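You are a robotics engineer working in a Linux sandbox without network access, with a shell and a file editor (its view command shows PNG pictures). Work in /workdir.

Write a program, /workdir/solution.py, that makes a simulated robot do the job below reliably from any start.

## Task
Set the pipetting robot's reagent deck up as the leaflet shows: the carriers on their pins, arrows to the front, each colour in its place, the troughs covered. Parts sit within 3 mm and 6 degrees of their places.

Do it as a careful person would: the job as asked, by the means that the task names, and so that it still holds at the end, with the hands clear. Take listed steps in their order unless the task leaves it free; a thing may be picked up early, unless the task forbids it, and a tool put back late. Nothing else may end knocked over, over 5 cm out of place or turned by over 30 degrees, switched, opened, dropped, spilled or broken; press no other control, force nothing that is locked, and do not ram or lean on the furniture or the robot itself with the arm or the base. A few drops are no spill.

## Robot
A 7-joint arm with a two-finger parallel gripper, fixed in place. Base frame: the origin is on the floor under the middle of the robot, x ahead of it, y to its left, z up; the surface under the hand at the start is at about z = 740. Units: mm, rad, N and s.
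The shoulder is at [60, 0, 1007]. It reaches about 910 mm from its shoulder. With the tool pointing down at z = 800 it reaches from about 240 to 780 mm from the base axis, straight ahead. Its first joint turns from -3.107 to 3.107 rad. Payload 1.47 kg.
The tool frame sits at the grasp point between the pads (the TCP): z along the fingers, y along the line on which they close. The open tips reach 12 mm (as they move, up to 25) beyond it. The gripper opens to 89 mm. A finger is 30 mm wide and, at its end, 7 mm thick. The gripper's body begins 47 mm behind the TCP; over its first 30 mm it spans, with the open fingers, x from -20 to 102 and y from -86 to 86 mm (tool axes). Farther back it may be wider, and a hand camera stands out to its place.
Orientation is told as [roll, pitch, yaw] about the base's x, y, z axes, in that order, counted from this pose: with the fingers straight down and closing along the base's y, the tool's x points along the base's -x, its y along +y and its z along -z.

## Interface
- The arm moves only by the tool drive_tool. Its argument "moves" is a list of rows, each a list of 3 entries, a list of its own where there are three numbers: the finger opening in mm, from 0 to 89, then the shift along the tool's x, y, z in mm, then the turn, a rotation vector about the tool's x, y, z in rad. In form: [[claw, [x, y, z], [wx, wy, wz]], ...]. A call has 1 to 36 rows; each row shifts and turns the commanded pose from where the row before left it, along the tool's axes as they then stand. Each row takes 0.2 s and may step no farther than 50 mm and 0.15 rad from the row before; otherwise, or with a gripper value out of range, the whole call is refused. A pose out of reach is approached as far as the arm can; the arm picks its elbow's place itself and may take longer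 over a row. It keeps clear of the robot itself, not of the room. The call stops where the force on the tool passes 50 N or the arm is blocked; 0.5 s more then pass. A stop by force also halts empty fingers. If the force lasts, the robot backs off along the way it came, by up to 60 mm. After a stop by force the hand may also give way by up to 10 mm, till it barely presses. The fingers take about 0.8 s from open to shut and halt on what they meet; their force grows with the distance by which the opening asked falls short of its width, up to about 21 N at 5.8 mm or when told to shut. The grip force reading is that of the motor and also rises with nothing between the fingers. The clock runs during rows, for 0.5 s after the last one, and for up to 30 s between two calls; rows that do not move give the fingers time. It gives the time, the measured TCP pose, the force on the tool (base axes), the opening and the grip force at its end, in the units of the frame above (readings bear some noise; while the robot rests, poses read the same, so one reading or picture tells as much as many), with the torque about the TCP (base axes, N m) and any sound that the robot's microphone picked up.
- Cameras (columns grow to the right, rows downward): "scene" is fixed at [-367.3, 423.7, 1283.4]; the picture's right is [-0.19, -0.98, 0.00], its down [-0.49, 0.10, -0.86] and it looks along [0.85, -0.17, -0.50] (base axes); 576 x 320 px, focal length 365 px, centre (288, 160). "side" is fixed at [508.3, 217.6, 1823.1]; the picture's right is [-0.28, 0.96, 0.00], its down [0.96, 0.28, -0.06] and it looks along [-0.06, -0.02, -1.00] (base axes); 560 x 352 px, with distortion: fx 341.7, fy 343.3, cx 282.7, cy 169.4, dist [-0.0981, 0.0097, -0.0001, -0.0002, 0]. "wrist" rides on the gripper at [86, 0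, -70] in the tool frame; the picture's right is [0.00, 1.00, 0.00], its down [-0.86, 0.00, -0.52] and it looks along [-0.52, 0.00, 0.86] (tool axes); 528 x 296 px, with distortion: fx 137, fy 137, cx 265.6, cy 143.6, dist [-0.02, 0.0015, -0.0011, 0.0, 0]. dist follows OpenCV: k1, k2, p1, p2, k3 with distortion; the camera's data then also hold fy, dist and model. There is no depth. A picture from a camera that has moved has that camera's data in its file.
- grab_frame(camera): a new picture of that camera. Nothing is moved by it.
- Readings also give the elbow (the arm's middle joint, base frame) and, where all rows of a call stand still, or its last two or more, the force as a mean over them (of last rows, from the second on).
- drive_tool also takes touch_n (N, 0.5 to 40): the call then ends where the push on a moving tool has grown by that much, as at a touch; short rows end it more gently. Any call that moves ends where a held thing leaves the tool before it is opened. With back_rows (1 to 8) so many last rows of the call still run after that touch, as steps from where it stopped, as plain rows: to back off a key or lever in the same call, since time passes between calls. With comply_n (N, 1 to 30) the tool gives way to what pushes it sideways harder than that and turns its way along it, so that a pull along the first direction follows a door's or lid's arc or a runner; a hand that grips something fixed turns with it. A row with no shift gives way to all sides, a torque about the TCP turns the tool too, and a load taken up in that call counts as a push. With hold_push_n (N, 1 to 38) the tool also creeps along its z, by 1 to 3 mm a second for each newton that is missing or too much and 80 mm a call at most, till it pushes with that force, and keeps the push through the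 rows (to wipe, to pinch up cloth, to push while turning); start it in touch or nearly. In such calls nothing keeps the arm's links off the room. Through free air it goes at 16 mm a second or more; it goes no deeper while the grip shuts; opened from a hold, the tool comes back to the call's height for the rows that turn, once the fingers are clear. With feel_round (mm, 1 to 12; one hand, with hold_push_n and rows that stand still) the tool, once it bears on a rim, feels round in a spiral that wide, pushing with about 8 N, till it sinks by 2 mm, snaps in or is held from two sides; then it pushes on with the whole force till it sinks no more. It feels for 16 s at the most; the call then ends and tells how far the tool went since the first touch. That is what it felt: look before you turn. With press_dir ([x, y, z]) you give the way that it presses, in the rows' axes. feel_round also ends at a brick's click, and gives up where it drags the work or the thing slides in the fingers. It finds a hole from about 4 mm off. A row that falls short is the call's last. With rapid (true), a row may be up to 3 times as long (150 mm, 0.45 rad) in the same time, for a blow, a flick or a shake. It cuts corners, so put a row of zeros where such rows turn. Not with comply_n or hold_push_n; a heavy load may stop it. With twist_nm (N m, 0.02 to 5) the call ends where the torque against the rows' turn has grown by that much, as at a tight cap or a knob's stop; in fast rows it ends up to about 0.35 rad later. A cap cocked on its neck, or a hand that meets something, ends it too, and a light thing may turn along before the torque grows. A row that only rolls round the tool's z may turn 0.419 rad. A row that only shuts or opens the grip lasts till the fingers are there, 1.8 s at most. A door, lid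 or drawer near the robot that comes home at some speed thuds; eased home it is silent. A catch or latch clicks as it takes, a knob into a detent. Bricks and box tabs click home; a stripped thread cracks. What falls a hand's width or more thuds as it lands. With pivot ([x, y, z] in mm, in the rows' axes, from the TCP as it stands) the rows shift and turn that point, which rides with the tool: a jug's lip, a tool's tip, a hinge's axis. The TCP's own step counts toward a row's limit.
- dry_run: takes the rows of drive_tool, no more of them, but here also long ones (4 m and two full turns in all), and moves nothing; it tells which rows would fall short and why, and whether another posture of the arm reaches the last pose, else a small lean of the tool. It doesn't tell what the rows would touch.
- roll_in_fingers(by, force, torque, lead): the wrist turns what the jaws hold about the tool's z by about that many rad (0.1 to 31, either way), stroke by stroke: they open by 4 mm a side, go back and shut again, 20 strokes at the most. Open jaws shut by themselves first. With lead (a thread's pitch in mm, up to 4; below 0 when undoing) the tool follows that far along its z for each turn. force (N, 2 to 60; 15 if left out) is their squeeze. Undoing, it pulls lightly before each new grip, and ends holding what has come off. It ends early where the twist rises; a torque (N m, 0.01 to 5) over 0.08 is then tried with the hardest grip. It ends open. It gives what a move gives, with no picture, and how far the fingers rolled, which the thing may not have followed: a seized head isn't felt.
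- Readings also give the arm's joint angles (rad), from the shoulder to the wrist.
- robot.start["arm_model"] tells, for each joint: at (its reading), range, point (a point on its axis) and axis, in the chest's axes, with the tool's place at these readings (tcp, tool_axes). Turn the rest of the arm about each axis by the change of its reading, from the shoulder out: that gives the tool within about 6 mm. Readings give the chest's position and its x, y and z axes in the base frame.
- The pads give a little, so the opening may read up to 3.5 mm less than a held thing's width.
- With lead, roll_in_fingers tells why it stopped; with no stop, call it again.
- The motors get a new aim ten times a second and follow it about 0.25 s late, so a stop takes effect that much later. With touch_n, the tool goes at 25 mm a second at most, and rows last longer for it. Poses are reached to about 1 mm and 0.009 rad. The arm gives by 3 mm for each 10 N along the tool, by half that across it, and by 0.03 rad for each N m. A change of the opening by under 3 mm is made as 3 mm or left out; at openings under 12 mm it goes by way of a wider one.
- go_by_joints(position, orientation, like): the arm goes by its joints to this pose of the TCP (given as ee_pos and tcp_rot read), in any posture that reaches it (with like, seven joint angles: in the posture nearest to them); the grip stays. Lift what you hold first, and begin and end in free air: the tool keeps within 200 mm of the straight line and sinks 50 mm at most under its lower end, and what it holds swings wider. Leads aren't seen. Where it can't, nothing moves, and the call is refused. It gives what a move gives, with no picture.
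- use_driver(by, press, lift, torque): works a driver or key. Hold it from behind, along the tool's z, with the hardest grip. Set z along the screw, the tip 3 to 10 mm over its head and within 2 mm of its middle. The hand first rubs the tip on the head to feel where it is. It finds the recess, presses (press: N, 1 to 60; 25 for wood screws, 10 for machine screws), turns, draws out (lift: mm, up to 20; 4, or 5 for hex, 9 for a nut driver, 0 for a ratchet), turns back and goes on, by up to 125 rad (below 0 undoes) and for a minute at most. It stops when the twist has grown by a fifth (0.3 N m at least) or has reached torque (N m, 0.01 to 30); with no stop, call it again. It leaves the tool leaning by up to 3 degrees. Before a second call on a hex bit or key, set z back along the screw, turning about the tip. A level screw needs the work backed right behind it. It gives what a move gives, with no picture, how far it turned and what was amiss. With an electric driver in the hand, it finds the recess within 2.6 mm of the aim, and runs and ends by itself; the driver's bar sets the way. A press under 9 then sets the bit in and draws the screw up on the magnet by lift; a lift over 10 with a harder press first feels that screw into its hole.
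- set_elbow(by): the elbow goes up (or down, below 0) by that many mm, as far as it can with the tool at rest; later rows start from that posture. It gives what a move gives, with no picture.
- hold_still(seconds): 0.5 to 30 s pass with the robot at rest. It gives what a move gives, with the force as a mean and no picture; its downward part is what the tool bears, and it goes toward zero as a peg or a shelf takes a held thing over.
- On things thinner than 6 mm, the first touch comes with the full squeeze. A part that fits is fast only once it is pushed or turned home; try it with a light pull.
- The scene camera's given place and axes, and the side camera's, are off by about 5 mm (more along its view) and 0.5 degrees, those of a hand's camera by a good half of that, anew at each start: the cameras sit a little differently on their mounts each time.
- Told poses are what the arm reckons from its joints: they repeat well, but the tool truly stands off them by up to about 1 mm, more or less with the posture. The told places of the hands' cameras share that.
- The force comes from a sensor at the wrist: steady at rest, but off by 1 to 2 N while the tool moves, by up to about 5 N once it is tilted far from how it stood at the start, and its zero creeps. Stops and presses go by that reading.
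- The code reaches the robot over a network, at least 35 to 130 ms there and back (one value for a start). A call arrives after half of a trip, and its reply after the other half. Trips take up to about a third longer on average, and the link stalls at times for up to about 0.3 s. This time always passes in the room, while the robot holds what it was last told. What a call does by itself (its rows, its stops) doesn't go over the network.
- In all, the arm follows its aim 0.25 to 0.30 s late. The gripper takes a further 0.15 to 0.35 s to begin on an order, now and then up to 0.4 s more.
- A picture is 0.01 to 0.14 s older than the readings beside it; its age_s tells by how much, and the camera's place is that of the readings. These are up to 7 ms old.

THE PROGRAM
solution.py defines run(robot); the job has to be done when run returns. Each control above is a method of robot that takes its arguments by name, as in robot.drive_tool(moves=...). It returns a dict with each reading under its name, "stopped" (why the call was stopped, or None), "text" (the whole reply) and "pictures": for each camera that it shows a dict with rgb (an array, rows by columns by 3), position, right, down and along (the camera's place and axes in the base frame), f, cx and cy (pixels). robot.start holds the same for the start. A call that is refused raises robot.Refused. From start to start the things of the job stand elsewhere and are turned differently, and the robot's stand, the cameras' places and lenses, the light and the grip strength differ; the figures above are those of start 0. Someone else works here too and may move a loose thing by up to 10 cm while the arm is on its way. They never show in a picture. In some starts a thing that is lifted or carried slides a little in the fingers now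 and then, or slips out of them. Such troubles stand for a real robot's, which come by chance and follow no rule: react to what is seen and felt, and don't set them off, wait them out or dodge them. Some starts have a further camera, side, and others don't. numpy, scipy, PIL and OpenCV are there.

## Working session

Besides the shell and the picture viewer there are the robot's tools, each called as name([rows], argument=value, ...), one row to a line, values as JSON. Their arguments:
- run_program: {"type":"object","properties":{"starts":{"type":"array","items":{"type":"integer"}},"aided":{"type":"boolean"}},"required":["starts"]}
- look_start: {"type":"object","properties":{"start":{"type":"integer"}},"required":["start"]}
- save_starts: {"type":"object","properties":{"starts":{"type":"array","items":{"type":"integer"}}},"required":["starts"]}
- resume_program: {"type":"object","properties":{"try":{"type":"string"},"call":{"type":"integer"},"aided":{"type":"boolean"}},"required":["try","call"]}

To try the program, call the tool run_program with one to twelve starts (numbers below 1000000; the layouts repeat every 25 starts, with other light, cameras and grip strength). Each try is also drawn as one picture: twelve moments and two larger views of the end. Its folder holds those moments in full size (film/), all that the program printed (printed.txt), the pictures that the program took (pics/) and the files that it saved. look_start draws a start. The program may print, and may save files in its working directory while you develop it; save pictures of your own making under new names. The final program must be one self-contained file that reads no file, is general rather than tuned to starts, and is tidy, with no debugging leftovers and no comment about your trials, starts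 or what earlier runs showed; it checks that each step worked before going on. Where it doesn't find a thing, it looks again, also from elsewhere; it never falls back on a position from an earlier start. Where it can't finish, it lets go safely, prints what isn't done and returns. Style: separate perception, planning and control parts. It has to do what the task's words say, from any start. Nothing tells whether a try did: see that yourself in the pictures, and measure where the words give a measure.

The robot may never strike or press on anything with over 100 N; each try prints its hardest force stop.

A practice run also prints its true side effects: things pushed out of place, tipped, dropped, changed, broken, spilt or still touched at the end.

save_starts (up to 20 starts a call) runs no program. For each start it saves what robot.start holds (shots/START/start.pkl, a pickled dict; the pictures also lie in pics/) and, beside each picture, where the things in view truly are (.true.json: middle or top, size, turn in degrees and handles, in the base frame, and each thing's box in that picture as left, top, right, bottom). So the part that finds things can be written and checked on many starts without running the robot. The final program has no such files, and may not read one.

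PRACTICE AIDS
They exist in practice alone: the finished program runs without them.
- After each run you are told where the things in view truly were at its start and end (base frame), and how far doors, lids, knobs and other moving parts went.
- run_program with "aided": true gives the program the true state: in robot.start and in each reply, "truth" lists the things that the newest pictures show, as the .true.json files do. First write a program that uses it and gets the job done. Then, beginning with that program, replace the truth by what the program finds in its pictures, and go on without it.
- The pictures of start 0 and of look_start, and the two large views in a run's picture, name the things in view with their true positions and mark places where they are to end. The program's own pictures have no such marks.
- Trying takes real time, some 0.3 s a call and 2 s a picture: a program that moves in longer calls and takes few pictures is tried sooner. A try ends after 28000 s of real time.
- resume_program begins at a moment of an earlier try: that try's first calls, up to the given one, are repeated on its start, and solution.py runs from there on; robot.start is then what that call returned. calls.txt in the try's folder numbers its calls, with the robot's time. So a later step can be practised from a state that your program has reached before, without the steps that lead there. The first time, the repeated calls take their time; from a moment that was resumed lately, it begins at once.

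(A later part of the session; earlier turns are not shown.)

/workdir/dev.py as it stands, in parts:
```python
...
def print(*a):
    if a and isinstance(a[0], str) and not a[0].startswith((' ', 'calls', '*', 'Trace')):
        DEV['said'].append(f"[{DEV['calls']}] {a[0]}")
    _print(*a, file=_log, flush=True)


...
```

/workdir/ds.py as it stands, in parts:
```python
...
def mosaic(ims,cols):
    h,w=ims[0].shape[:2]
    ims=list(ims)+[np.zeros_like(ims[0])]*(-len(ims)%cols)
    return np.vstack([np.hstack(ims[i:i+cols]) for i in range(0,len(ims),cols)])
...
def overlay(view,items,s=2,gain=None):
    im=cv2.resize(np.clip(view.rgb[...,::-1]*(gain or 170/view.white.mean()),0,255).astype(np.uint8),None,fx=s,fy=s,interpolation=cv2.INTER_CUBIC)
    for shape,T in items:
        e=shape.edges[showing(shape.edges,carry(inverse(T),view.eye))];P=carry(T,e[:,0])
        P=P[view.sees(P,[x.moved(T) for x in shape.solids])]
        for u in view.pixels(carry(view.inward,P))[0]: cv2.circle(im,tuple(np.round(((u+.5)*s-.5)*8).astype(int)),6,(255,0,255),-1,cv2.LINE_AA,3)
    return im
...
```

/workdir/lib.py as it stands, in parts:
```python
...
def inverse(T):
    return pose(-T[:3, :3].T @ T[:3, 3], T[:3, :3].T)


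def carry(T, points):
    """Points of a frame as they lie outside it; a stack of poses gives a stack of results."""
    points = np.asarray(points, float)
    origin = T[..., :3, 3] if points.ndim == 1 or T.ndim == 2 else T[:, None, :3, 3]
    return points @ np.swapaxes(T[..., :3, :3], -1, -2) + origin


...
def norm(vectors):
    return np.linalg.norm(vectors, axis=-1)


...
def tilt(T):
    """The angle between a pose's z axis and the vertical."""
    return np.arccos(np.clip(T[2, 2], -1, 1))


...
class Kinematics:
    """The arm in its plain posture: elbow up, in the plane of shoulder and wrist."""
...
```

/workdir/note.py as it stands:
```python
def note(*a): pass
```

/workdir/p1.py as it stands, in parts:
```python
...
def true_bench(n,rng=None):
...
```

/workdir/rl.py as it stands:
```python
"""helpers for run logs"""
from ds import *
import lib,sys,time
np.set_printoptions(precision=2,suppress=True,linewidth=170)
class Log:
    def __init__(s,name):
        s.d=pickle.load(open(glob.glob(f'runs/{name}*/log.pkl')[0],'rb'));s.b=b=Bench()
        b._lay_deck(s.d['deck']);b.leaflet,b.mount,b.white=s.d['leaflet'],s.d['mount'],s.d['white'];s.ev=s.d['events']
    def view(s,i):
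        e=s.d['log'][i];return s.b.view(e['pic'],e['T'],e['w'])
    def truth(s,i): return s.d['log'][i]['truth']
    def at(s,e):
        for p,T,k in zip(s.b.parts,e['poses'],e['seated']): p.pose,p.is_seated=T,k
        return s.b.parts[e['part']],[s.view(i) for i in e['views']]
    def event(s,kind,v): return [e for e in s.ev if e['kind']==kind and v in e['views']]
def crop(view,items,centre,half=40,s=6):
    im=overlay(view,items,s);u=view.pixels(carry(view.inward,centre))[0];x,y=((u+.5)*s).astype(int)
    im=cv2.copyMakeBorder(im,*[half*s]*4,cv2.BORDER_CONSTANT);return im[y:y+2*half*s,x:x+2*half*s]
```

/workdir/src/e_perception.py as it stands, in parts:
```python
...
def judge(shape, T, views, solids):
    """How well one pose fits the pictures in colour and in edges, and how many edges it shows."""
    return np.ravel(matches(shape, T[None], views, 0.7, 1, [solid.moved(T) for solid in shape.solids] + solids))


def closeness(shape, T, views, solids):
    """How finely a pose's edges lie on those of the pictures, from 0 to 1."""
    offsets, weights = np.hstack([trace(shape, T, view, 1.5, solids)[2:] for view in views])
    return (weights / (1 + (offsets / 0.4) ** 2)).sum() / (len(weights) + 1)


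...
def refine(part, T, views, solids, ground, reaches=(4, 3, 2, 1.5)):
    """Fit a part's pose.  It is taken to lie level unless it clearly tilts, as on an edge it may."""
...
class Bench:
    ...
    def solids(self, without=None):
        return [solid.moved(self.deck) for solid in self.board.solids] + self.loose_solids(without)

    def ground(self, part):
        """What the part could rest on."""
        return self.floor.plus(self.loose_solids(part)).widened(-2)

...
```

```bash
cd /workdir; grep -vE "confirm|v14 |v9 " runs/013_start226/dev.txt | sed -n '1,48p' | cut -c1-200; echo; grep -vE "confirm|v14 |v9 " runs/012_start201/dev.txt | sed -n '1,12p' | cut -c1-200; echo; grep -E "^  \[(1[45][0-9]|17[0-9])\]" runs/013_start202/dev.txt | grep "blue vial" | cut -c1-200;  grep -E "^  \[33[0-9]\]" runs/013_start223/dev.txt | cut -c1-200
```

```text
  [38] find trough carrier v[15, 16] @[-381.  -17.   16.] ERR [ 0.   0.6 -1.3] yaw 0 tilt 0/0 c0.80 e0.52 n160
  [44] find vial carrier v[17, 18] @[-287.   -0.   17.] ERR [-0.   0.5 -0.3] yaw -0 tilt 0/0 c0.96 e0.71 n128
  [44] plan vial carrier PARK w34 lean 0.79->0.79 tw 0 grip [  0. -12.  31.] cost 3.88
  [54] in hand vial carrier v[21] @[-284.  -46.   63.] ERR [-0.5 -0.3 -0. ] yaw -0 tilt 0/0 slid [-0.7 -0.3 -0.6] -0.000 [5.8 5.8 5.2 4.6 2.9 3.5 5.9] c0.90 e0.70 n25
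  [55] lowered short -0.4 f [-1.4, -1.9, 2.7] None
  [63] find vial carrier v[22, 23] @[-286.  -45.   17.] ERR [ 0.4  0.8 -0.2] yaw 0 tilt 0/0 c0.95 e0.72 n134
  [69] find trough carrier v[24, 25] @[-381.  -17.   16.] ERR [-0.1  0.7 -1.2] yaw 0 tilt 0/0 c0.80 e0.52 n160
  [73] find vial carrier v[26, 27] @[-286.  -45.   18.] ERR [ 0.3  0.7 -0.1] yaw 0 tilt 0/0 c0.94 e0.72 n134
  [73] plan vial carrier PARK w34 lean 0.26->0.26 tw 0 grip [ -0. -12.  33.] cost 2.67
  [83] in hand vial carrier v[30] @[301. -17.  61.] ERR [0.3 0.7 0.2] yaw -0 tilt 0/0 slid [-0.1  0.  -0.1] 0.001 [6.  6.  5.8 5.8 5.7 3.6 6.1] c0.92 e0.70 n35
  [84] lowered short -0.3 f [-0.3, -0.7, -0.2] None
  [92] find vial carrier v[31, 32] @[300. -15.  18.] ERR [0.1 0.3 0.1] yaw -0 tilt 0/0 c0.93 e0.72 n158
  [92] find red vial v[32] @[ 174. -138.   37.] ERR [0.4 0.3 0.5] yaw -0 tilt 0/0 c0.58 e0.22 n53
  [92] find green vial v[31] @[438. -19.   8.] ERR [ 0.7  1.6 -0.3] yaw -0 tilt 90/89 c0.62 e0.21 n55
  [98] find trough carrier v[33, 34] @[-381.  -17.   17.] ERR [ 0.1  0.8 -1.1] yaw 0 tilt 0/0 c0.79 e0.52 n160
  [98] plan trough carrier PARK w40 lean 1.05->0.52 tw 0.5 grip [ 0. 49. 32.] cost 22.79
  [110] in hand trough carrier v[37] @[179. -15. 135.] ERR [0.7 0.  0.6] yaw 0 tilt 90/90 slid [1.5 0.2 4.7] -0.001 [3.  3.  2.7 3.6 3.7 2.4 1.5] c0.81 e0.58 n42
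  [111] lowered short 0.3 f [-0.5, -0.3, 2.5] None
  [120] find trough carrier v[38, 39] @[181. -16.  94.] ERR [-0.3  0.9 -1. ] yaw -180 tilt 90/90 c0.91 e0.41 n90
  [120] plan trough carrier PARK w40 lean 1.05->0.52 tw 0 grip [ 0. 28. 32.] cost 4.70
  [125] find trough carrier v[40] @[181. -13.  94.] ERR [ 2.4  0.3 -0.3] yaw -174 tilt 90/90 c0.73 e0.27 n148
  [127] find trough carrier v[41] @[181. -14.  94.] ERR [ 1.5  0.3 -0.6] yaw -178 tilt 90/90 c0.75 e0.22 n138
  [131] in hand trough carrier v[42] @[-315.  -76.   62.] ERR [ 0.2  0.5 -0.5] yaw 179 tilt 0/179 slid [-0.8 -0.   1. ] -0.000 [0.8 0.8 0.7 0.7 0.4 0.5 0.8] c0.80 e0.12 n34
  [132] lowered short 0.9 f [0.0, 0.3, 1.4] None
  [161] find trough carrier v[52, 53] @[-315.  -75.   17.] ERR [ 0.1  0.3 -0.9] yaw 0 tilt 180/180 c0.75 e0.51 n88
  [161] plan trough carrier PARK w40 lean 0.52->1.05 tw 0 grip [  0.  13. -12.] cost 8.73
  [171] in hand trough carrier v[56] @[180. -13. 139.] ERR [ 1.4 -0.6 -0.9] yaw 0 tilt 90/90 slid [1.4 0.4 0.7] 0.000 [3.9 3.9 3.4 2.3 2.1 1.9 3.8] c0.91 e0.42 n9
  [172] lowered short -1.3 f [-1.2, 1.5, -1.6] None
  [180] find trough carrier v[57, 58] @[179. -16.  94.] ERR [-0.1  0.8 -0.3] yaw -0 tilt 90/90 c0.81 e0.53 n102
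  [180] plan trough carrier PARK w40 lean 1.05->0.52 tw 0 grip [ 0. 47. 32.] cost 4.75
trough carrier: things have moved
  [190] find trough carrier v[60, 61] @[302.   8.  35.] ERR [ 0.3 -0.6 -2.2] yaw -179 tilt 16/15 c0.63 e0.40 n163
  [194] find trough carrier v[62, 63] @[301.   8.  36.] ERR [ 0.2  0.1 -1.2] yaw 0 tilt 15/15 c0.88 e0.57 n181
  [194] find green vial v[62] @[438. -19.   8.] ERR [ 0.6  1.  -0.5] yaw 0 tilt 90/89 c0.64 e0.24 n55
  [194] plan trough carrier seat w40 lean 0.19->0.26 tw 0 grip [ -0. -19.  32.] cost 0.94
  [198] find used tip cup v[64] @[ 274. -172.   28.] ERR [-1.5  1.1  0.9] yaw 0 tilt 0/0 c0.79 e0.30 n72
  [204] in hand trough carrier v[66] @[-82.   2.  77.] ERR [-0.3 -0.4 -0.4] yaw -0 tilt 0/0 slid [ 1.4 -0.2 -0.3] 0.001 [2.2 2.2 2.4 2.1 2.5 2.3 4. ] c0.63 e0.68 n42
  [205] lowered short 0.2 f [-0.4, -0.2, 0.8] None
  [214] find trough carrier v[67, 68] @[-82.   0.  32.] ERR [ 0.1  0.3 -0.2] yaw 0 tilt 0/0 home 7.87 free 7.29 c0.89 e0.60 n183
  [214] miss trough carrier [ 0.2  0.1 -0.1] tilt 0.000 yaw 0.002
  [218] find vial carrier v[69, 70] @[300. -15.  18.] ERR [-0.2  0.4 -0. ] yaw -0 tilt 0/0 c0.94 e0.72 n159
  [218] find red vial v[70] @[ 174. -138.   37.] ERR [0.4 0.7 0.6] yaw 0 tilt 0/0 c0.56 e0.22 n55
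  [218] find green vial v[69] @[438. -19.   9.] ERR [0.5 1.6 0.2] yaw 0 tilt 90/89 c0.64 e0.22 n55
  [218] plan vial carrier seat w34 lean 0.00->0.00 tw 0 grip [-0. -6. 27.] cost 0.46
  [228] in hand vial carrier v[73] @[-1. -2. 77.] ERR [ 0.3  0.1 -0.3] yaw 0 tilt 0/0 slid [-1.  -0.1 -0.4] -0.001 [4.7 4.7 4.7 4.7 4.8 2.2 6.1] c0.90 e0.69 n40
  [229] lowered short 0.3 f [-1.0, -1.1, 4.1] None
  [237] find vial carrier v[74, 75] @[-0.  0. 32.] ERR [ 0.2  0.5 -0.2] yaw -0 tilt 0/0 home 8.35 free 8.47 c0.96 e0.64 n159
  [237] miss vial carrier [-0.1  0.3 -0. ] tilt 0.000 yaw -0.005

  [38] find trough carrier v[15, 16] @[-381.  -16.   17.] ERR [-3.5 -0.6 -1.6] yaw 1 tilt 0/0 c0.78 e0.52 n160
  [38] plan trough carrier PARK w40 lean 1.05->1.05 tw 0.5 grip [ 0. 45. 29.] cost 10.35
  [49] in hand trough carrier v[19] @[300. -15.  42.] ERR [ -6.   -2.1 -17.4] yaw 1 tilt 0/1 slid [-18.2  -0.2  10.6] 0.000 [2.5 2.5 2.3 2.7 2.3 2.1] c0.75 e0.24 n34
  [50] lowered short -1.0 f [-1.2, -0.7, 0.0] None
  [58] find trough carrier v[20, 21] @[299. -12.  17.] ERR [-2.1 -0.1 -0.8] yaw 1 tilt 0/0 c0.77 e0.62 n157
  [58] find red vial v[21] @[ 173. -141.   37.] ERR [-3.2 -1.   0.2] yaw -0 tilt 0/0 c0.57 e0.22 n54
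  [58] find green vial v[20] @[439. -21.   9.] ERR [-0.9 -1.   0.1] yaw 0 tilt 90/89 c0.62 e0.21 n53
  [58] plan trough carrier seat w40 lean 0.00->0.00 tw 0 grip [ 0.  0. 32.] cost 0.59
  [68] in hand trough carrier v[24] @[-82.   0.  72.] ERR [0.4 0.1 0.4] yaw 0 tilt 0/1 slid [-0.   0.4  5.7] 0.001 [3.4 3.4 4.1 4.3 2.9 3.9] c0.81 e0.32 n42
  [69] lowered short 1.5 f [2.4, 1.7, 3.0] None
  [78] find trough carrier v[25, 26] @[-82.   0.  32.] ERR [-1.8 -1.4 -0.7] yaw 0 tilt 0/0 home 7.66 free 7.11 c0.87 e0.60 n185
  [78] miss trough carrier [ 0.5  0.3 -0.1] tilt 0.000 yaw -0.002

  [154] confirm blue vial v[50] @[ 302. -143.   37.] ERR [-0.5  0.6 -0.2] yaw -0 tilt 0/0 c0.54 e0.30 n55
  [154] find blue vial v[50, 51] @[ 312. -154.   31.] ERR [ -1.2 -13.5  -6.4] yaw 0 tilt 0/0 c0.55 e0.32 n54
  [154] NEIGHBOUR blue vial 15.5
  [177] confirm blue vial v[57, 58] @[ 308. -155.   31.] ERR [ -5.2 -12.   -6.5] yaw 0 tilt 0/0 c0.57 e0.07 n55
  [177] find blue vial v[57, 58] @[ 302. -144.   36.] ERR [-1.2 -0.3 -0.9] yaw 0 tilt 0/0 c0.80 e0.49 n56
  [177] NEIGHBOUR blue vial 14.3
  [333] in hand tip rack v[103] @[ 81. -35. 100.] ERR [ 0.7 -0.2  9. ] yaw 0 tilt 0/8 slid [-0.   0.1 -4.8] 0.000 [1.1 1.1 0.9 1.1 1.1 1.  0.4] c0.65 e0.17 n18
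  [334] lowered short 12.4 f [0.3, 0.4, 0.5] stopped in row 15: the force on the tool changed by as much 
  [335] felt short 6.6 f [7.3, 9.3, 3.8] None
  [337] SHORT by [4.66 3.83 5.39] [ 0.02 -0.03  0.01] j [ 0.18 -0.33  0.28  2.65  0.08  0.79  0.4 ]
```

View /workdir/runs/013_start226/film.png

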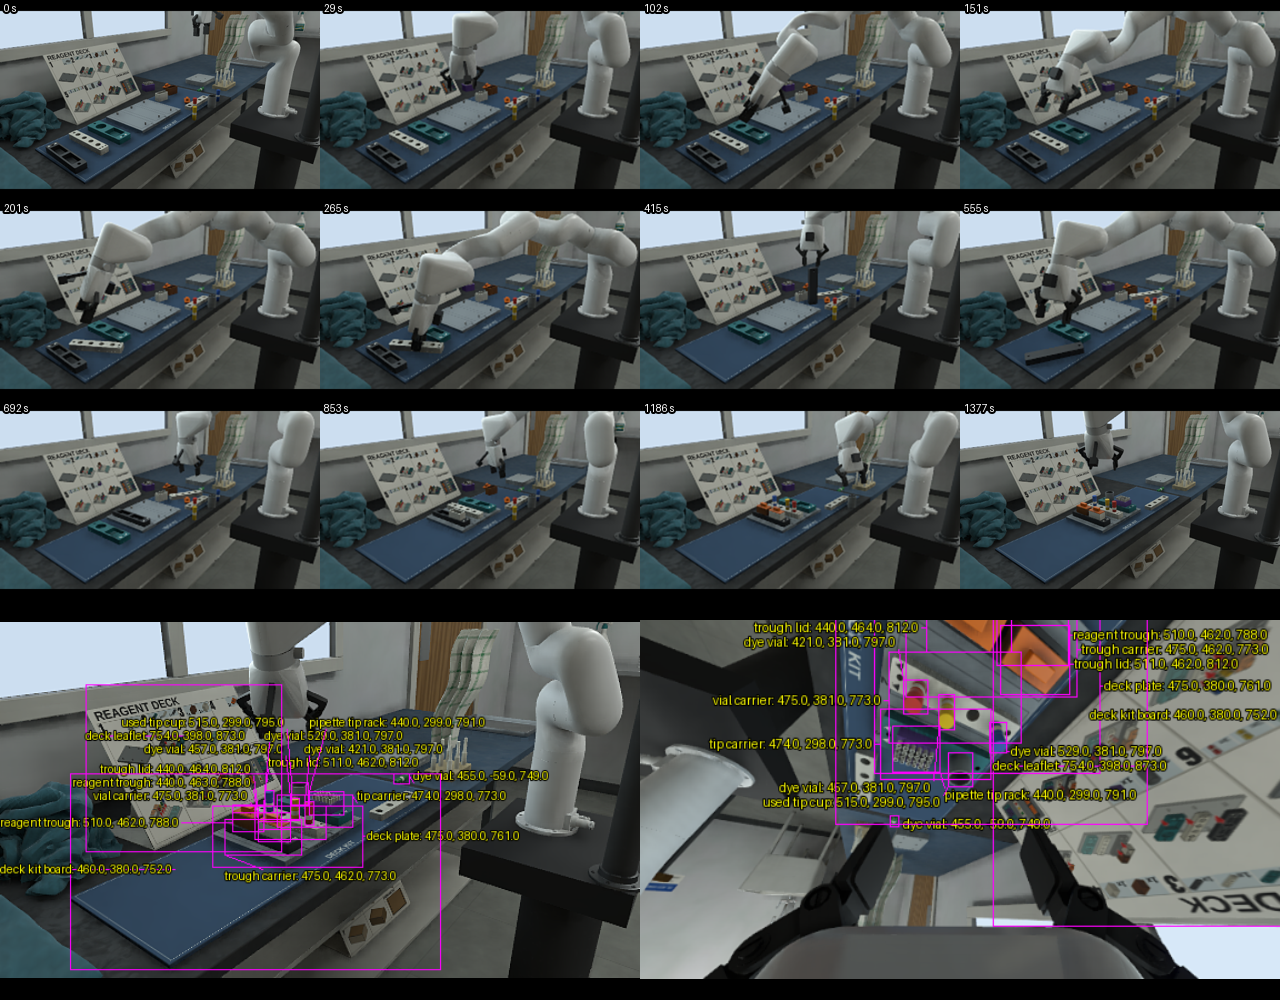

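```bash
cd /workdir; export OMP_NUM_THREADS=1 OPENBLAS_NUM_THREADS=1; cat > p3.py <<'E'
from p1 import *
for n in range(25):
    st,b=true_bench(n);K=Kinematics(st);D=inverse(b.deck);s=carry(D,K.shoulder)
    far=sorted(b.parts,key=lambda p:-norm((p.middle-K.shoulder)[:2]))[:2]
    print(n,'shoulder',s[:2].round(0),*[f"{p.name[:12]} d{norm((p.middle-K.shoulder)[:2]):.0f} @{carry(D,p.middle)[:2].round(0)} yaw {np.degrees(np.arctan2((D@p.pose)[1,0],(D@p.pose)[0,0])):.0f} t{np.degrees(tilt(p.pose)):.0f};" for p in far], 'near',min(round(norm((p.middle-K.shoulder)[:2])) for p in b.parts))
E
python3 p3.py; cat > q11.py <<'E'
from rl import *
L=Log('013_start226')
e=L.event('find',38)[0];p,V=L.at(e);so=L.b.solids(p);g=L.b.ground(p)
ims=[]
for name,T in (('found',e['T']),('prior',refine(p,p.pose,V,so,g))):
    c,ed,n=lib.judge(p.shape,T,V,so);print(name,c,ed,n,c*(ed+.05)*n**.5,closeness(p.shape,T,V,so),(inverse(p.pose)@T)[:3].round(1))
    ims+=[overlay(v,[(p.shape,T)],1.5) for v in V]
cv2.imwrite('v/a.png',mosaic(ims,2))
E
python3 q11.py
```

```text
0 shoulder [ -78. -433.] yellow vial d744 @[272. 224.] yaw -3 t0; used tip cup d732 @[339. 168.] yaw -107 t0; near 323
1 shoulder [ 380. -415.] trough carri d859 @[-381.  -17.] yaw 177 t0; vial carrier d786 @[-287.    0.] yaw 0 t0; near 255
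2 shoulder [ -28. -483.] tip rack d722 @[337. 140.] yaw 46 t9; green vial d646 @[400.   1.] yaw 98 t0; near 343
3 shoulder [  34. -518.] yellow vial d749 @[297. 183.] yaw -171 t0; lid of the b d713 @[394.  97.] yaw 75 t0; near 378
4 shoulder [ -78. -482.] red vial d800 @[266. 240.] yaw -68 t0; blue vial d717 @[249. 156.] yaw -113 t0; near 352
5 shoulder [ 380. -315.] trough carri d809 @[-365.    0.] yaw 0 t0; vial carrier d738 @[-287.    0.] yaw 0 t0; near 210
6 shoulder [ 330. -365.] trough carri d785 @[-365.    0.] yaw 0 t0; vial carrier d717 @[-287.    0.] yaw 0 t0; near 201
7 shoulder [ -70. -365.] lid of the b d704 @[300. 234.] yaw 141 t0; tip rack d662 @[424.  76.] yaw 156 t11; near 284
8 shoulder [  22. -482.] used tip cup d772 @[301. 238.] yaw 57 t0; lid of the w d726 @[358. 161.] yaw 77 t0; near 331
9 shoulder [-128. -482.] yellow vial d757 @[289. 149.] yaw -126 t0; used tip cup d733 @[387.  40.] yaw -71 t0; near 436
10 shoulder [ -28. -432.] tip rack d710 @[305. 195.] yaw -59 t0; lid of the w d658 @[398.  70.] yaw 42 t0; near 438
11 shoulder [ -78. -482.] green vial d832 @[375. 216.] yaw 5 t0; blue vial d700 @[347.  74.] yaw -65 t0; near 371
12 shoulder [ -77. -533.] tip rack d793 @[337. 144.] yaw 39 t8; red vial d792 @[400. 100.] yaw 17 t0; near 385
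13 shoulder [-170. -365.] tip rack d764 @[370. 175.] yaw 154 t0; red vial d724 @[404.  76.] yaw -34 t0; near 327
14 shoulder [-178. -432.] tip rack d764 @[284. 177.] yaw -96 t0; yellow vial d738 @[403.  24.] yaw -1 t0; near 375
15 shoulder [-127. -433.] red vial d750 @[241. 220.] yaw 1 t0; lid of the b d740 @[309. 165.] yaw 102 t0; near 335
16 shoulder [-127. -482.] yellow vial d833 @[375. 182.] yaw -34 t0; used tip cup d795 @[430.  85.] yaw -73 t15; near 378
17 shoulder [  22. -533.] tip rack d835 @[296. 256.] yaw 69 t0; trough carri d712 @[-444.    6.] yaw 173 t180; near 374
18 shoulder [-170. -365.] tip rack d771 @[368. 187.] yaw -177 t0; lid of the w d726 @[417.  62.] yaw -70 t16; near 366
19 shoulder [ -28. -483.] lid of the b d753 @[332. 179.] yaw -132 t0; tip rack d694 @[384.  76.] yaw -137 t0; near 461
20 shoulder [-177. -432.] tip rack d757 @[352. 109.] yaw -5 t0; yellow vial d687 @[374. -22.] yaw -141 t0; near 359
21 shoulder [-120. -365.] tip rack d679 @[383.  91.] yaw 6 t0; green vial d657 @[439. -21.] yaw -90 t90; near 307
22 shoulder [ -70. -365.] tip rack d687 @[298. 215.] yaw -58 t0; used tip cup d665 @[400. 106.] yaw -161 t0; near 241
23 shoulder [ 230. -365.] trough carri d757 @[-406.   46.] yaw -178 t0; vial carrier d633 @[-287.    0.] yaw 0 t0; near 197
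24 shoulder [-127. -433.] green vial d745 @[375. 117.] yaw 35 t0; tip rack d742 @[419.  69.] yaw -87 t15; near 380
found 0.9057268415178571 0.4061397202939756 90.0 3.9193710915065876 0.3721881776828672 [[-1.  -0.  -0.  -1.1]
 [-0.   1.  -0.  -1.7]
 [ 0.  -0.  -1.  19.3]]
prior 0.8529514684909727 0.31740248918975744 85.0 2.8891885061489204 0.4463768347404691 [[ 1.  -0.   0.2 -4. ]
 [ 0.   1.   0.  -0.3]
 [-0.2 -0.   1.   2.8]]
```

View /workdir/v/a.png

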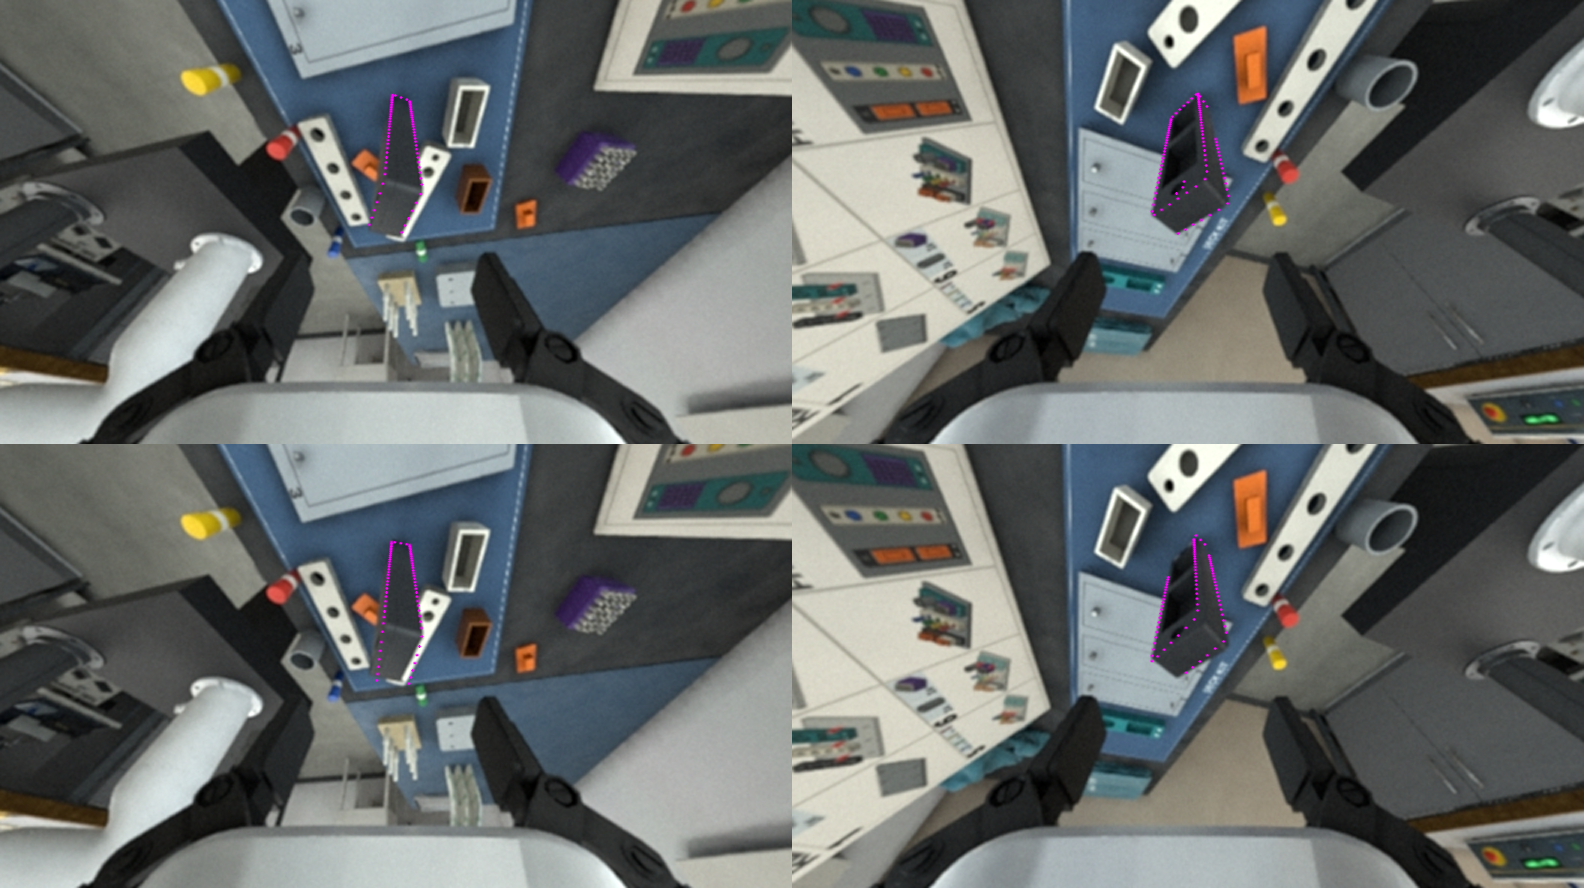

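```bash
cd /workdir && ls && wc -l src/* && cat build.sh && cat src/a_head* src/b_geom* src/c_kit*
```

```text
build.sh
c22.pkl
c3.py
cal.pkl
col.pkl
col.py
col2.pkl
dev.py
ds.py
dv.py
ed.py
exlib.py
k1.py
lf.py
lib.py
m1.py
m2.py
meas.py
note.py
o1.txt
o2.txt
o3_after.txt
o3_before.txt
o9.txt
p1.py
p2.py
p3.py
pics
q1.py
q10.py
q11.py
q12.py
q13.py
q14.py
q15.py
q2.py
q3.py
q4.py
q5.py
q6.py
q7.py
q8.py
q9.py
r1.py
r2.py
rl.py
runs
shots
solution.py
src
src_012
start0
t1.py
t2.py
t3.py
t4.py
t5.py
t6.py
t7.py
t8.py
t9.py
tab.py
v
x1.py
   19 src/a_head.py
  129 src/b_geom.py
  256 src/c_kit.py
   85 src/d_body.py
  534 src/e_perception.py
  337 src/f_planning.py
   71 src/g_control.py
  323 src/h_job.py
 1754 total
#!/bin/bash
# ./build.sh [extra dev file] -> solution.py ; ./build.sh lib -> lib.py
cd /workdir
if [ "$1" = lib ]; then cat src/*.py note.py > lib.py; else cat src/*.py $1 > solution.py; fi
"""Set up the pipetting robot's reagent deck as its leaflet shows.

The hand camera is calibrated on the deck plate and surveys the bench.  Then each
part in turn is looked at closely, gripped, measured again in the fingers, lowered
into its place under force watch and checked.  A part that lies on its side, upside
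down or at the edge of reach is first set down on a free spot and gripped anew.

Sections: geometry, the kit, the robot's body, perception, planning, control, the job.
Units are mm, rad and N.  Poses are 4 x 4 matrices in the robot's base frame.
"""
import copy
import itertools
from dataclasses import dataclass
from functools import cache, cached_property

import cv2
import numpy as np
from scipy.spatial.transform import Rotation


# ======================================================================== geometry

X, Y, Z = np.eye(3)


def pose(place=(0, 0, 0), turn=(0, 0, 0)):
    """The pose with this origin and this rotation (a vector or a matrix)."""
    turn = np.asarray(turn, float)
    out = np.eye(4)
    out[:3, :3] = turn if turn.ndim == 2 else cv2.Rodrigues(turn)[0]
    out[:3, 3] = place
    return out


def poses(places, turns):
    """A stack of poses from rows of origins and rotation matrices."""
    out = np.tile(np.eye(4), (len(turns), 1, 1))
    out[:, :3, :3], out[:, :3, 3] = turns, places
    return out


def matrices(vectors):
    return Rotation.from_rotvec(vectors).as_matrix()


def spin(vector):
    return pose(turn=vector)


def inverse(T):
    return pose(-T[:3, :3].T @ T[:3, 3], T[:3, :3].T)


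def carry(T, points):
    """Points of a frame as they lie outside it; a stack of poses gives a stack of results."""
    points = np.asarray(points, float)
    origin = T[..., :3, 3] if points.ndim == 1 or T.ndim == 2 else T[:, None, :3, 3]
    return points @ np.swapaxes(T[..., :3, :3], -1, -2) + origin


def shifted(T, by):
    return pose(by) @ T


def turn_between(A, B):
    """The rotation vector, in the base's axes, that turns pose A into pose B."""
    return Rotation.from_matrix(B[:3, :3] @ A[:3, :3].T).as_rotvec()


def blend(A, B, share):
    turn = spin(share * turn_between(A, B))[:3, :3]
    return pose(A[:3, 3] + share * (B[:3, 3] - A[:3, 3]), turn @ A[:3, :3])


def norm(vectors):
    return np.linalg.norm(vectors, axis=-1)


def unit(vectors):
    return vectors / (norm(vectors)[..., None] + 1e-12)


def distance(A, B):
    return norm(A[:3, 3] - B[:3, 3])


def wrap(angle):
    return (angle + np.pi) % (2 * np.pi) - np.pi


def tilt(T):
    """The angle between a pose's z axis and the vertical."""
    return np.arccos(np.clip(T[2, 2], -1, 1))


def in_batches(function, stack, size):
    """Apply a function to a long stack bit by bit, which spares memory."""
    return np.concatenate([function(stack[first:first + size]) for first in range(0, max(1, len(stack)), size)])


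class Solid:
    """A box, or a cylinder about its own z, with the given half sizes."""

    def __init__(self, frame, half, is_round=False):
        self.frame, self.half, self.is_round = frame, np.asarray(half, float), is_round
        self.radius = norm(self.half)

    @classmethod
    def between(cls, xs, ys, zs, is_round=False):
        spans = np.array([xs, ys, zs], float)
        return cls(pose(spans.mean(1)), abs(spans[:, 1] - spans[:, 0]) / 2, is_round)

    def moved(self, T):
        return Solid(T @ self.frame, self.half, self.is_round)

    def local(self, points):
        return (points - self.frame[:3, 3]) @ self.frame[:3, :3]

    def gap(self, points):
        """The signed distance of points from the surface."""
        q = abs(self.local(points))
        if self.is_round:
            q = np.stack([norm(q[..., :2]), q[..., 2]], -1) - self.half[1:]
        else:
            q = q - self.half
        return norm(np.maximum(q, 0)) + np.minimum(q.max(-1), 0)

    def crossing(self, starts, ends, margin=0.0):
        """At which share of the way each line enters the solid, grown by the margin; inf if never."""
        start, half = self.local(starts), self.half + margin
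        ray = self.local(ends) - start + 1e-9
        low, high = (-half - start) / ray, (half - start) / ray
        enter, leave = np.minimum(low, high).max(-1), np.maximum(low, high).min(-1)
        if self.is_round:
            a, b, c = ((u[..., :2] * v[..., :2]).sum(-1) for u, v in ((ray, ray), (ray, start), (start, start)))
            root = np.sqrt(np.maximum(b * b - a * (c - half[0] ** 2), 0))
            enter, leave = np.maximum(enter, (-b - root) / a), np.minimum(leave, (-b + root) / a)
        return np.where((enter < leave) & (leave > 0), enter, np.inf)

    def surface(self, step):
        """Points that cover the surface, about a step apart."""
        ticks = [np.linspace(-1, 1, int(np.ceil(2 * h / step)) + 1) for h in self.half]
        grid = np.stack(np.meshgrid(*ticks), -1).reshape(-1, 3)
        grid = grid[abs(grid).max(1) == 1]
        if self.is_round:
            grid[:, :2] = unit(grid[:, :2]) * abs(grid[:, :2]).max(1, keepdims=True)
        return carry(self.frame, grid * self.half)



# ========================================================================= the kit

TABLE = 740.0                        # the bench top in the base frame
BOARD, PLATE = 8.0, 22.5             # the tops of the kit's board and deck plate above the bench
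LANES, PIN = (-82, 0, 82), 76.5      # the pins stand at these x, and at y = -PIN and +PIN
CARRIER, POCKET = 20.0, 15.0         # a carrier's height and the depth of its pockets


def outline(width, length=None, corner=0.0, at=(0, 0)):
    """An anticlockwise rectangle with rounded corners; without a length, a circle."""
    if length is None:
        length, corner = width, width / 2
    angles = (np.arange(24 if corner else 4) + 0.5) * np.pi / (12 if corner else 2)
    out = np.stack([np.cos(angles), np.sin(angles)], 1)
    return at + np.sign(out) * (np.array([width, length]) / 2 - corner) + 1.004 * corner * out


def at_height(points, z):
    return np.column_stack([points, np.broadcast_to(z, len(points))])


def between(low, high, step):
    """The middles of equal stretches, each about a step long."""
    count = max(1, round((high - low) / step))
    return low + (np.arange(count) + 0.5) * (high - low) / count


def walk(polygon, step):
    """Evenly spaced points round a polygon, and its direction at each."""
    sides = np.roll(polygon, -1, 0) - polygon
    ends = np.cumsum(norm(sides))
    way = between(0, ends[-1], min(step, ends[-1] / 6))
    side = np.searchsorted(ends, way)
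    along = unit(sides[side])
    return polygon[side] + sides[side] - (ends[side] - way)[:, None] * along, along


def is_within(polygon, points):
    contour = polygon.astype(np.float32)
    return np.array([cv2.pointPolygonTest(contour, tuple(p[:2]), False) > 0 for p in points], bool)


class Shape:
    """A thing's solids, visible edges and coloured skin.  Its origin is the middle of its foot.

    An edge row holds a point, a direction and the normals of the two faces that meet there.
    Details are edges that help a close fit but are too fine to search by.
    A skin row holds a point and a normal.
    """

    def __init__(self, step):
        self.step, self.solids, self.skin = step, [], {}
        self.edges = self.details = np.zeros((0, 4, 3))

    def add_edges(self, *columns):
        self.edges = np.vstack([self.edges, np.stack(np.broadcast_arrays(*columns), 1)])

    def add_skin(self, colour, points, normals):
        rows = np.stack(np.broadcast_arrays(points, normals), 1)
        self.skin[colour] = np.vstack([self.skin.get(colour, rows[:0]), rows])

    def blank(self, polygon, z):
        """Take the skin off a patch of a level face."""
        for colour, rows in self.skin.items():
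            self.skin[colour] = rows[~(is_within(polygon, rows[:, 0]) & (rows[:, 0, 2] == z))]
        return self

    def prism(self, polygon, bottom, top, colour, rims=(-1, 1)):
        """Add an upright prism; rims names its visible ends, -1 below and 1 above."""
        (x0, y0), (x1, y1) = polygon.min(0), polygon.max(0)
        is_round = len(polygon) > 4 and np.ptp(norm(polygon - polygon.mean(0))) < 0.01
        self.solids.append(Solid.between((x0, x1), (y0, y1), (bottom, top), is_round))
        points, along = walk(polygon, self.step)
        along = at_height(along, 0)
        grid = np.array(list(itertools.product(between(x0, x1, self.step), between(y0, y1, self.step))))
        self.blank(polygon, bottom)
        for side in rims:
            z = top if side > 0 else bottom
            self.add_edges(at_height(points, z), along, side * Z, np.cross(along, Z))
            self.add_skin(colour, at_height(grid[is_within(polygon, grid)], z), side * Z)
        walls = np.cross(at_height(unit(np.roll(polygon, -1, 0) - polygon), 0), Z)
        for z in between(bottom, top, self.step):
            self.add_edges(at_height(polygon, z), Z, walls, np.roll(walls, 1, 0))
            self.add_skin(colour, at_height(points, z), np.cross(along, Z))
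        return self

    def mark(self, polygon, z, side=1, colour=None):
        """Draw an outline on an upper or lower face: a hole's rim or a printed sign."""
        points, along = walk(polygon, self.step)
        self.add_edges(at_height(points, z), at_height(along, 0), side * Z, side * Z)
        self.blank(polygon, z)
        if colour:
            self.add_skin(colour, at_height([polygon.mean(0)], z), side * Z)
        return self

    def moved(self, T):
        out = Shape(self.step)
        out.solids = [solid.moved(T) for solid in self.solids]
        out.edges = self.edges @ T[:3, :3].T
        out.edges[:, 0] += T[:3, 3]
        for colour, rows in self.skin.items():
            out.add_skin(colour, carry(T, rows[:, 0]), rows[:, 1] @ T[:3, :3].T)
        return out

    def with_edges_along(self, direction):
        out = copy.copy(self)
        out.edges = self.edges[abs(self.edges[:, 1] @ direction) > 0.6]
        return out

    @cached_property
    def holds(self):
        """The solids by which the thing may be gripped."""
        return self.solids[:1]

    @cached_property
    def hull(self):
        return np.vstack([solid.surface(self.step) for solid in self.solids])

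    @cached_property
    def corners(self):
        """Few points that still tell where the shape touches the ground."""
        return np.vstack([solid.surface(max(12, self.size.max() / 8)) for solid in self.solids])

    @cached_property
    def size(self):
        return np.ptp(self.hull, axis=0)

    @cached_property
    def middle(self):
        return self.hull.min(0) + self.size / 2


def carrier_shape(width, colour, ink, pockets):
    shape = Shape(6).prism(outline(width, 174, 4), 0, CARRIER, colour)
    for y, bore in ((-PIN, 6.7), (PIN, 9.7)):
        shape.mark(outline(bore, at=(0, y)), CARRIER).mark(outline(bore, at=(0, y)), 0, -1)
    for x in (-11, 11):
        shape.mark(np.array([(x - 4.5, -75.3), (x, -84), (x + 4.5, -75.3)]), CARRIER, colour=ink)
    for pocket in pockets:
        shape.mark(pocket, CARRIER)
    return shape


def trough_shape(colour):
    return Shape(5).prism(outline(28, 58), 0, 40, colour).mark(outline(22, 52), 40)


def lid_shape():
    shape = Shape(4).prism(outline(21, 51), 0, 7.5, "orange", rims=(-1,))
    shape.prism(outline(28, 58), 7.5, 10, "orange").prism(outline(12, 26), 10, 23, "orange", rims=(1,))
    shape.holds = shape.solids[1:]
    return shape


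def vial_shape(colour):
    shape = Shape(4).prism(outline(14), 0, 2, colour, rims=())
    shape.prism(outline(16), 2, 25, colour, rims=(-1,)).prism(outline(16.2), 25, 35, "white")
    shape.prism(outline(16), 35, 47, colour, rims=()).prism(outline(17.6), 47, 59, colour, rims=(1,))
    shape.holds = [Solid.between((-8.8, 8.8), (-8.8, 8.8), (2, 59), True)]
    return shape


def rack_shape():
    """A block with a field of tips on it; the mouths of the outer ones show well."""
    shape, mouths = Shape(5).prism(outline(44, 58), 0, 35.5, "purple").blank(outline(36, 54), 35.5), Shape(5)
    for spot in itertools.product((-13.5, 13.5), np.linspace(-22.5, 22.5, 6)):
        mouths.mark(outline(7.4, at=spot), 46).mark(outline(3.3, at=spot), 46)
    shape.solids.append(Solid.between((-17, 17), (-26, 26), (35.5, 46)))
    shape.details = mouths.edges
    return shape


def cup_shape():
    return Shape(5).prism(outline(38), 0, 54, "grey").mark(outline(33.2), 54)


def deck_shape(with_board):
    """The deck plate with its pins and the storage rack beside it; y runs toward the back."""
    shape = Shape(12)
    if with_board:
        shape.prism(outline(820, 270, at=(0, -15)), 0, BOARD, "board", rims=(1,))
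    shape.prism(outline(250, 200), BOARD, PLATE - 0.5, "plate", rims=(1,))
    shape.prism(outline(170, 34, 4, at=(249, -110)), BOARD, 24, "white", rims=(1,))
    for x in (181.5, 226.5, 271.5, 316.5):
        shape.mark(outline(17, at=(x, -110)), 24)
    shape.solids += [Solid.between((x - 4, x + 4), (y - 4, y + 4), (BOARD, 35), True)
                     for x in LANES for y in (-PIN, PIN)]
    return shape


def leaflet_shape():
    """A sheet that leans back on a strut; the origin is the middle of its lower edge."""
    shape = Shape(10).prism(outline(420, 297, at=(0, 148.5)), -2, 0, "white", rims=(1,))
    shape = shape.moved(pose((0, 0, 2), X * np.radians(62)))
    shape.solids += [Solid.between((-210, 210), (0, 193), (0, 3))]
    return shape


UPRIGHT, UPSIDE_DOWN = np.eye(4), spin(Y * np.pi)
ON_SIDE, ON_END = [spin(Y * np.pi / 2), spin(-Y * np.pi / 2)], [spin(X * np.pi / 2), spin(-X * np.pi / 2)]


@dataclass(eq=False)
class Part:
    """A loose part, and its place: on the deck or on the part that bears it."""
    name: str
    shape: Shape
    colour: str
    seat: tuple                     # where its foot belongs, in the frame of what bears it
    bearer: "Part" = None
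    symmetry: int = 2               # how many turns about its z axis look alike; 0 if round
    depth: float = POCKET           # how far it sinks into its place
    pose: np.ndarray = None         # where it was last seen or put
    is_seated: bool = False

    @property
    def can_be_seated(self):
        return self.bearer is None or self.bearer.is_seated

    @property
    def middle(self):
        return carry(self.pose, self.shape.middle)

    @property
    def stances(self):
        """The ways in which it can lie on a level top."""
        if self.symmetry == 0:
            return [UPRIGHT, UPSIDE_DOWN, ON_END[0]]
        return [UPRIGHT, UPSIDE_DOWN] + ON_SIDE[::self.symmetry] + ON_END[::self.symmetry]

    @property
    def solids(self):
        return [solid.moved(self.pose) for solid in self.shape.solids]


def leaflet_steps():
    """The parts in the order of the leaflet's steps, each with its place."""
    floor = CARRIER - POCKET
    troughs = {"white": -35, "brown": 35}
    vials = {"red": -54, "yellow": -18, "green": 18, "blue": 54}
    rack_y, cup_y = -34, 40
    kinds = [("trough carrier", 40, "black", "white", [outline(29.3, 59.3, at=(0, y)) for y in troughs.values()]),
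             ("vial carrier", 34, "white", "ink", [outline(17, at=(0, y)) for y in vials.values()]),
             ("tip carrier", 56, "teal", "white", [outline(45.3, 59.3, at=(0, rack_y)), outline(39, at=(0, cup_y))])]
    carriers = [Part(name, carrier_shape(width, colour, ink, pockets), colour, (x, 0, PLATE), None, 1, 11)
                for x, (name, width, colour, ink, pockets) in zip(LANES, kinds)]
    troughs = [Part(f"{colour} trough", trough_shape(colour), colour, (0, y, floor), carriers[0])
               for colour, y in troughs.items()]
    lids = [Part(f"lid of the {trough.name}", lid_shape(), "orange", (0, 0, 32.5), trough, 2, 7.5) for trough in troughs]
    vials = [Part(f"{colour} vial", vial_shape(colour), colour, (0, y, floor), carriers[1], 0)
             for colour, y in vials.items()]
    return carriers + troughs + lids + vials + [
        Part("used tip cup", cup_shape(), "grey", (0, cup_y, floor), carriers[2], 0),
        Part("tip rack", rack_shape(), "purple", (0, rack_y, floor), carriers[2])]
```

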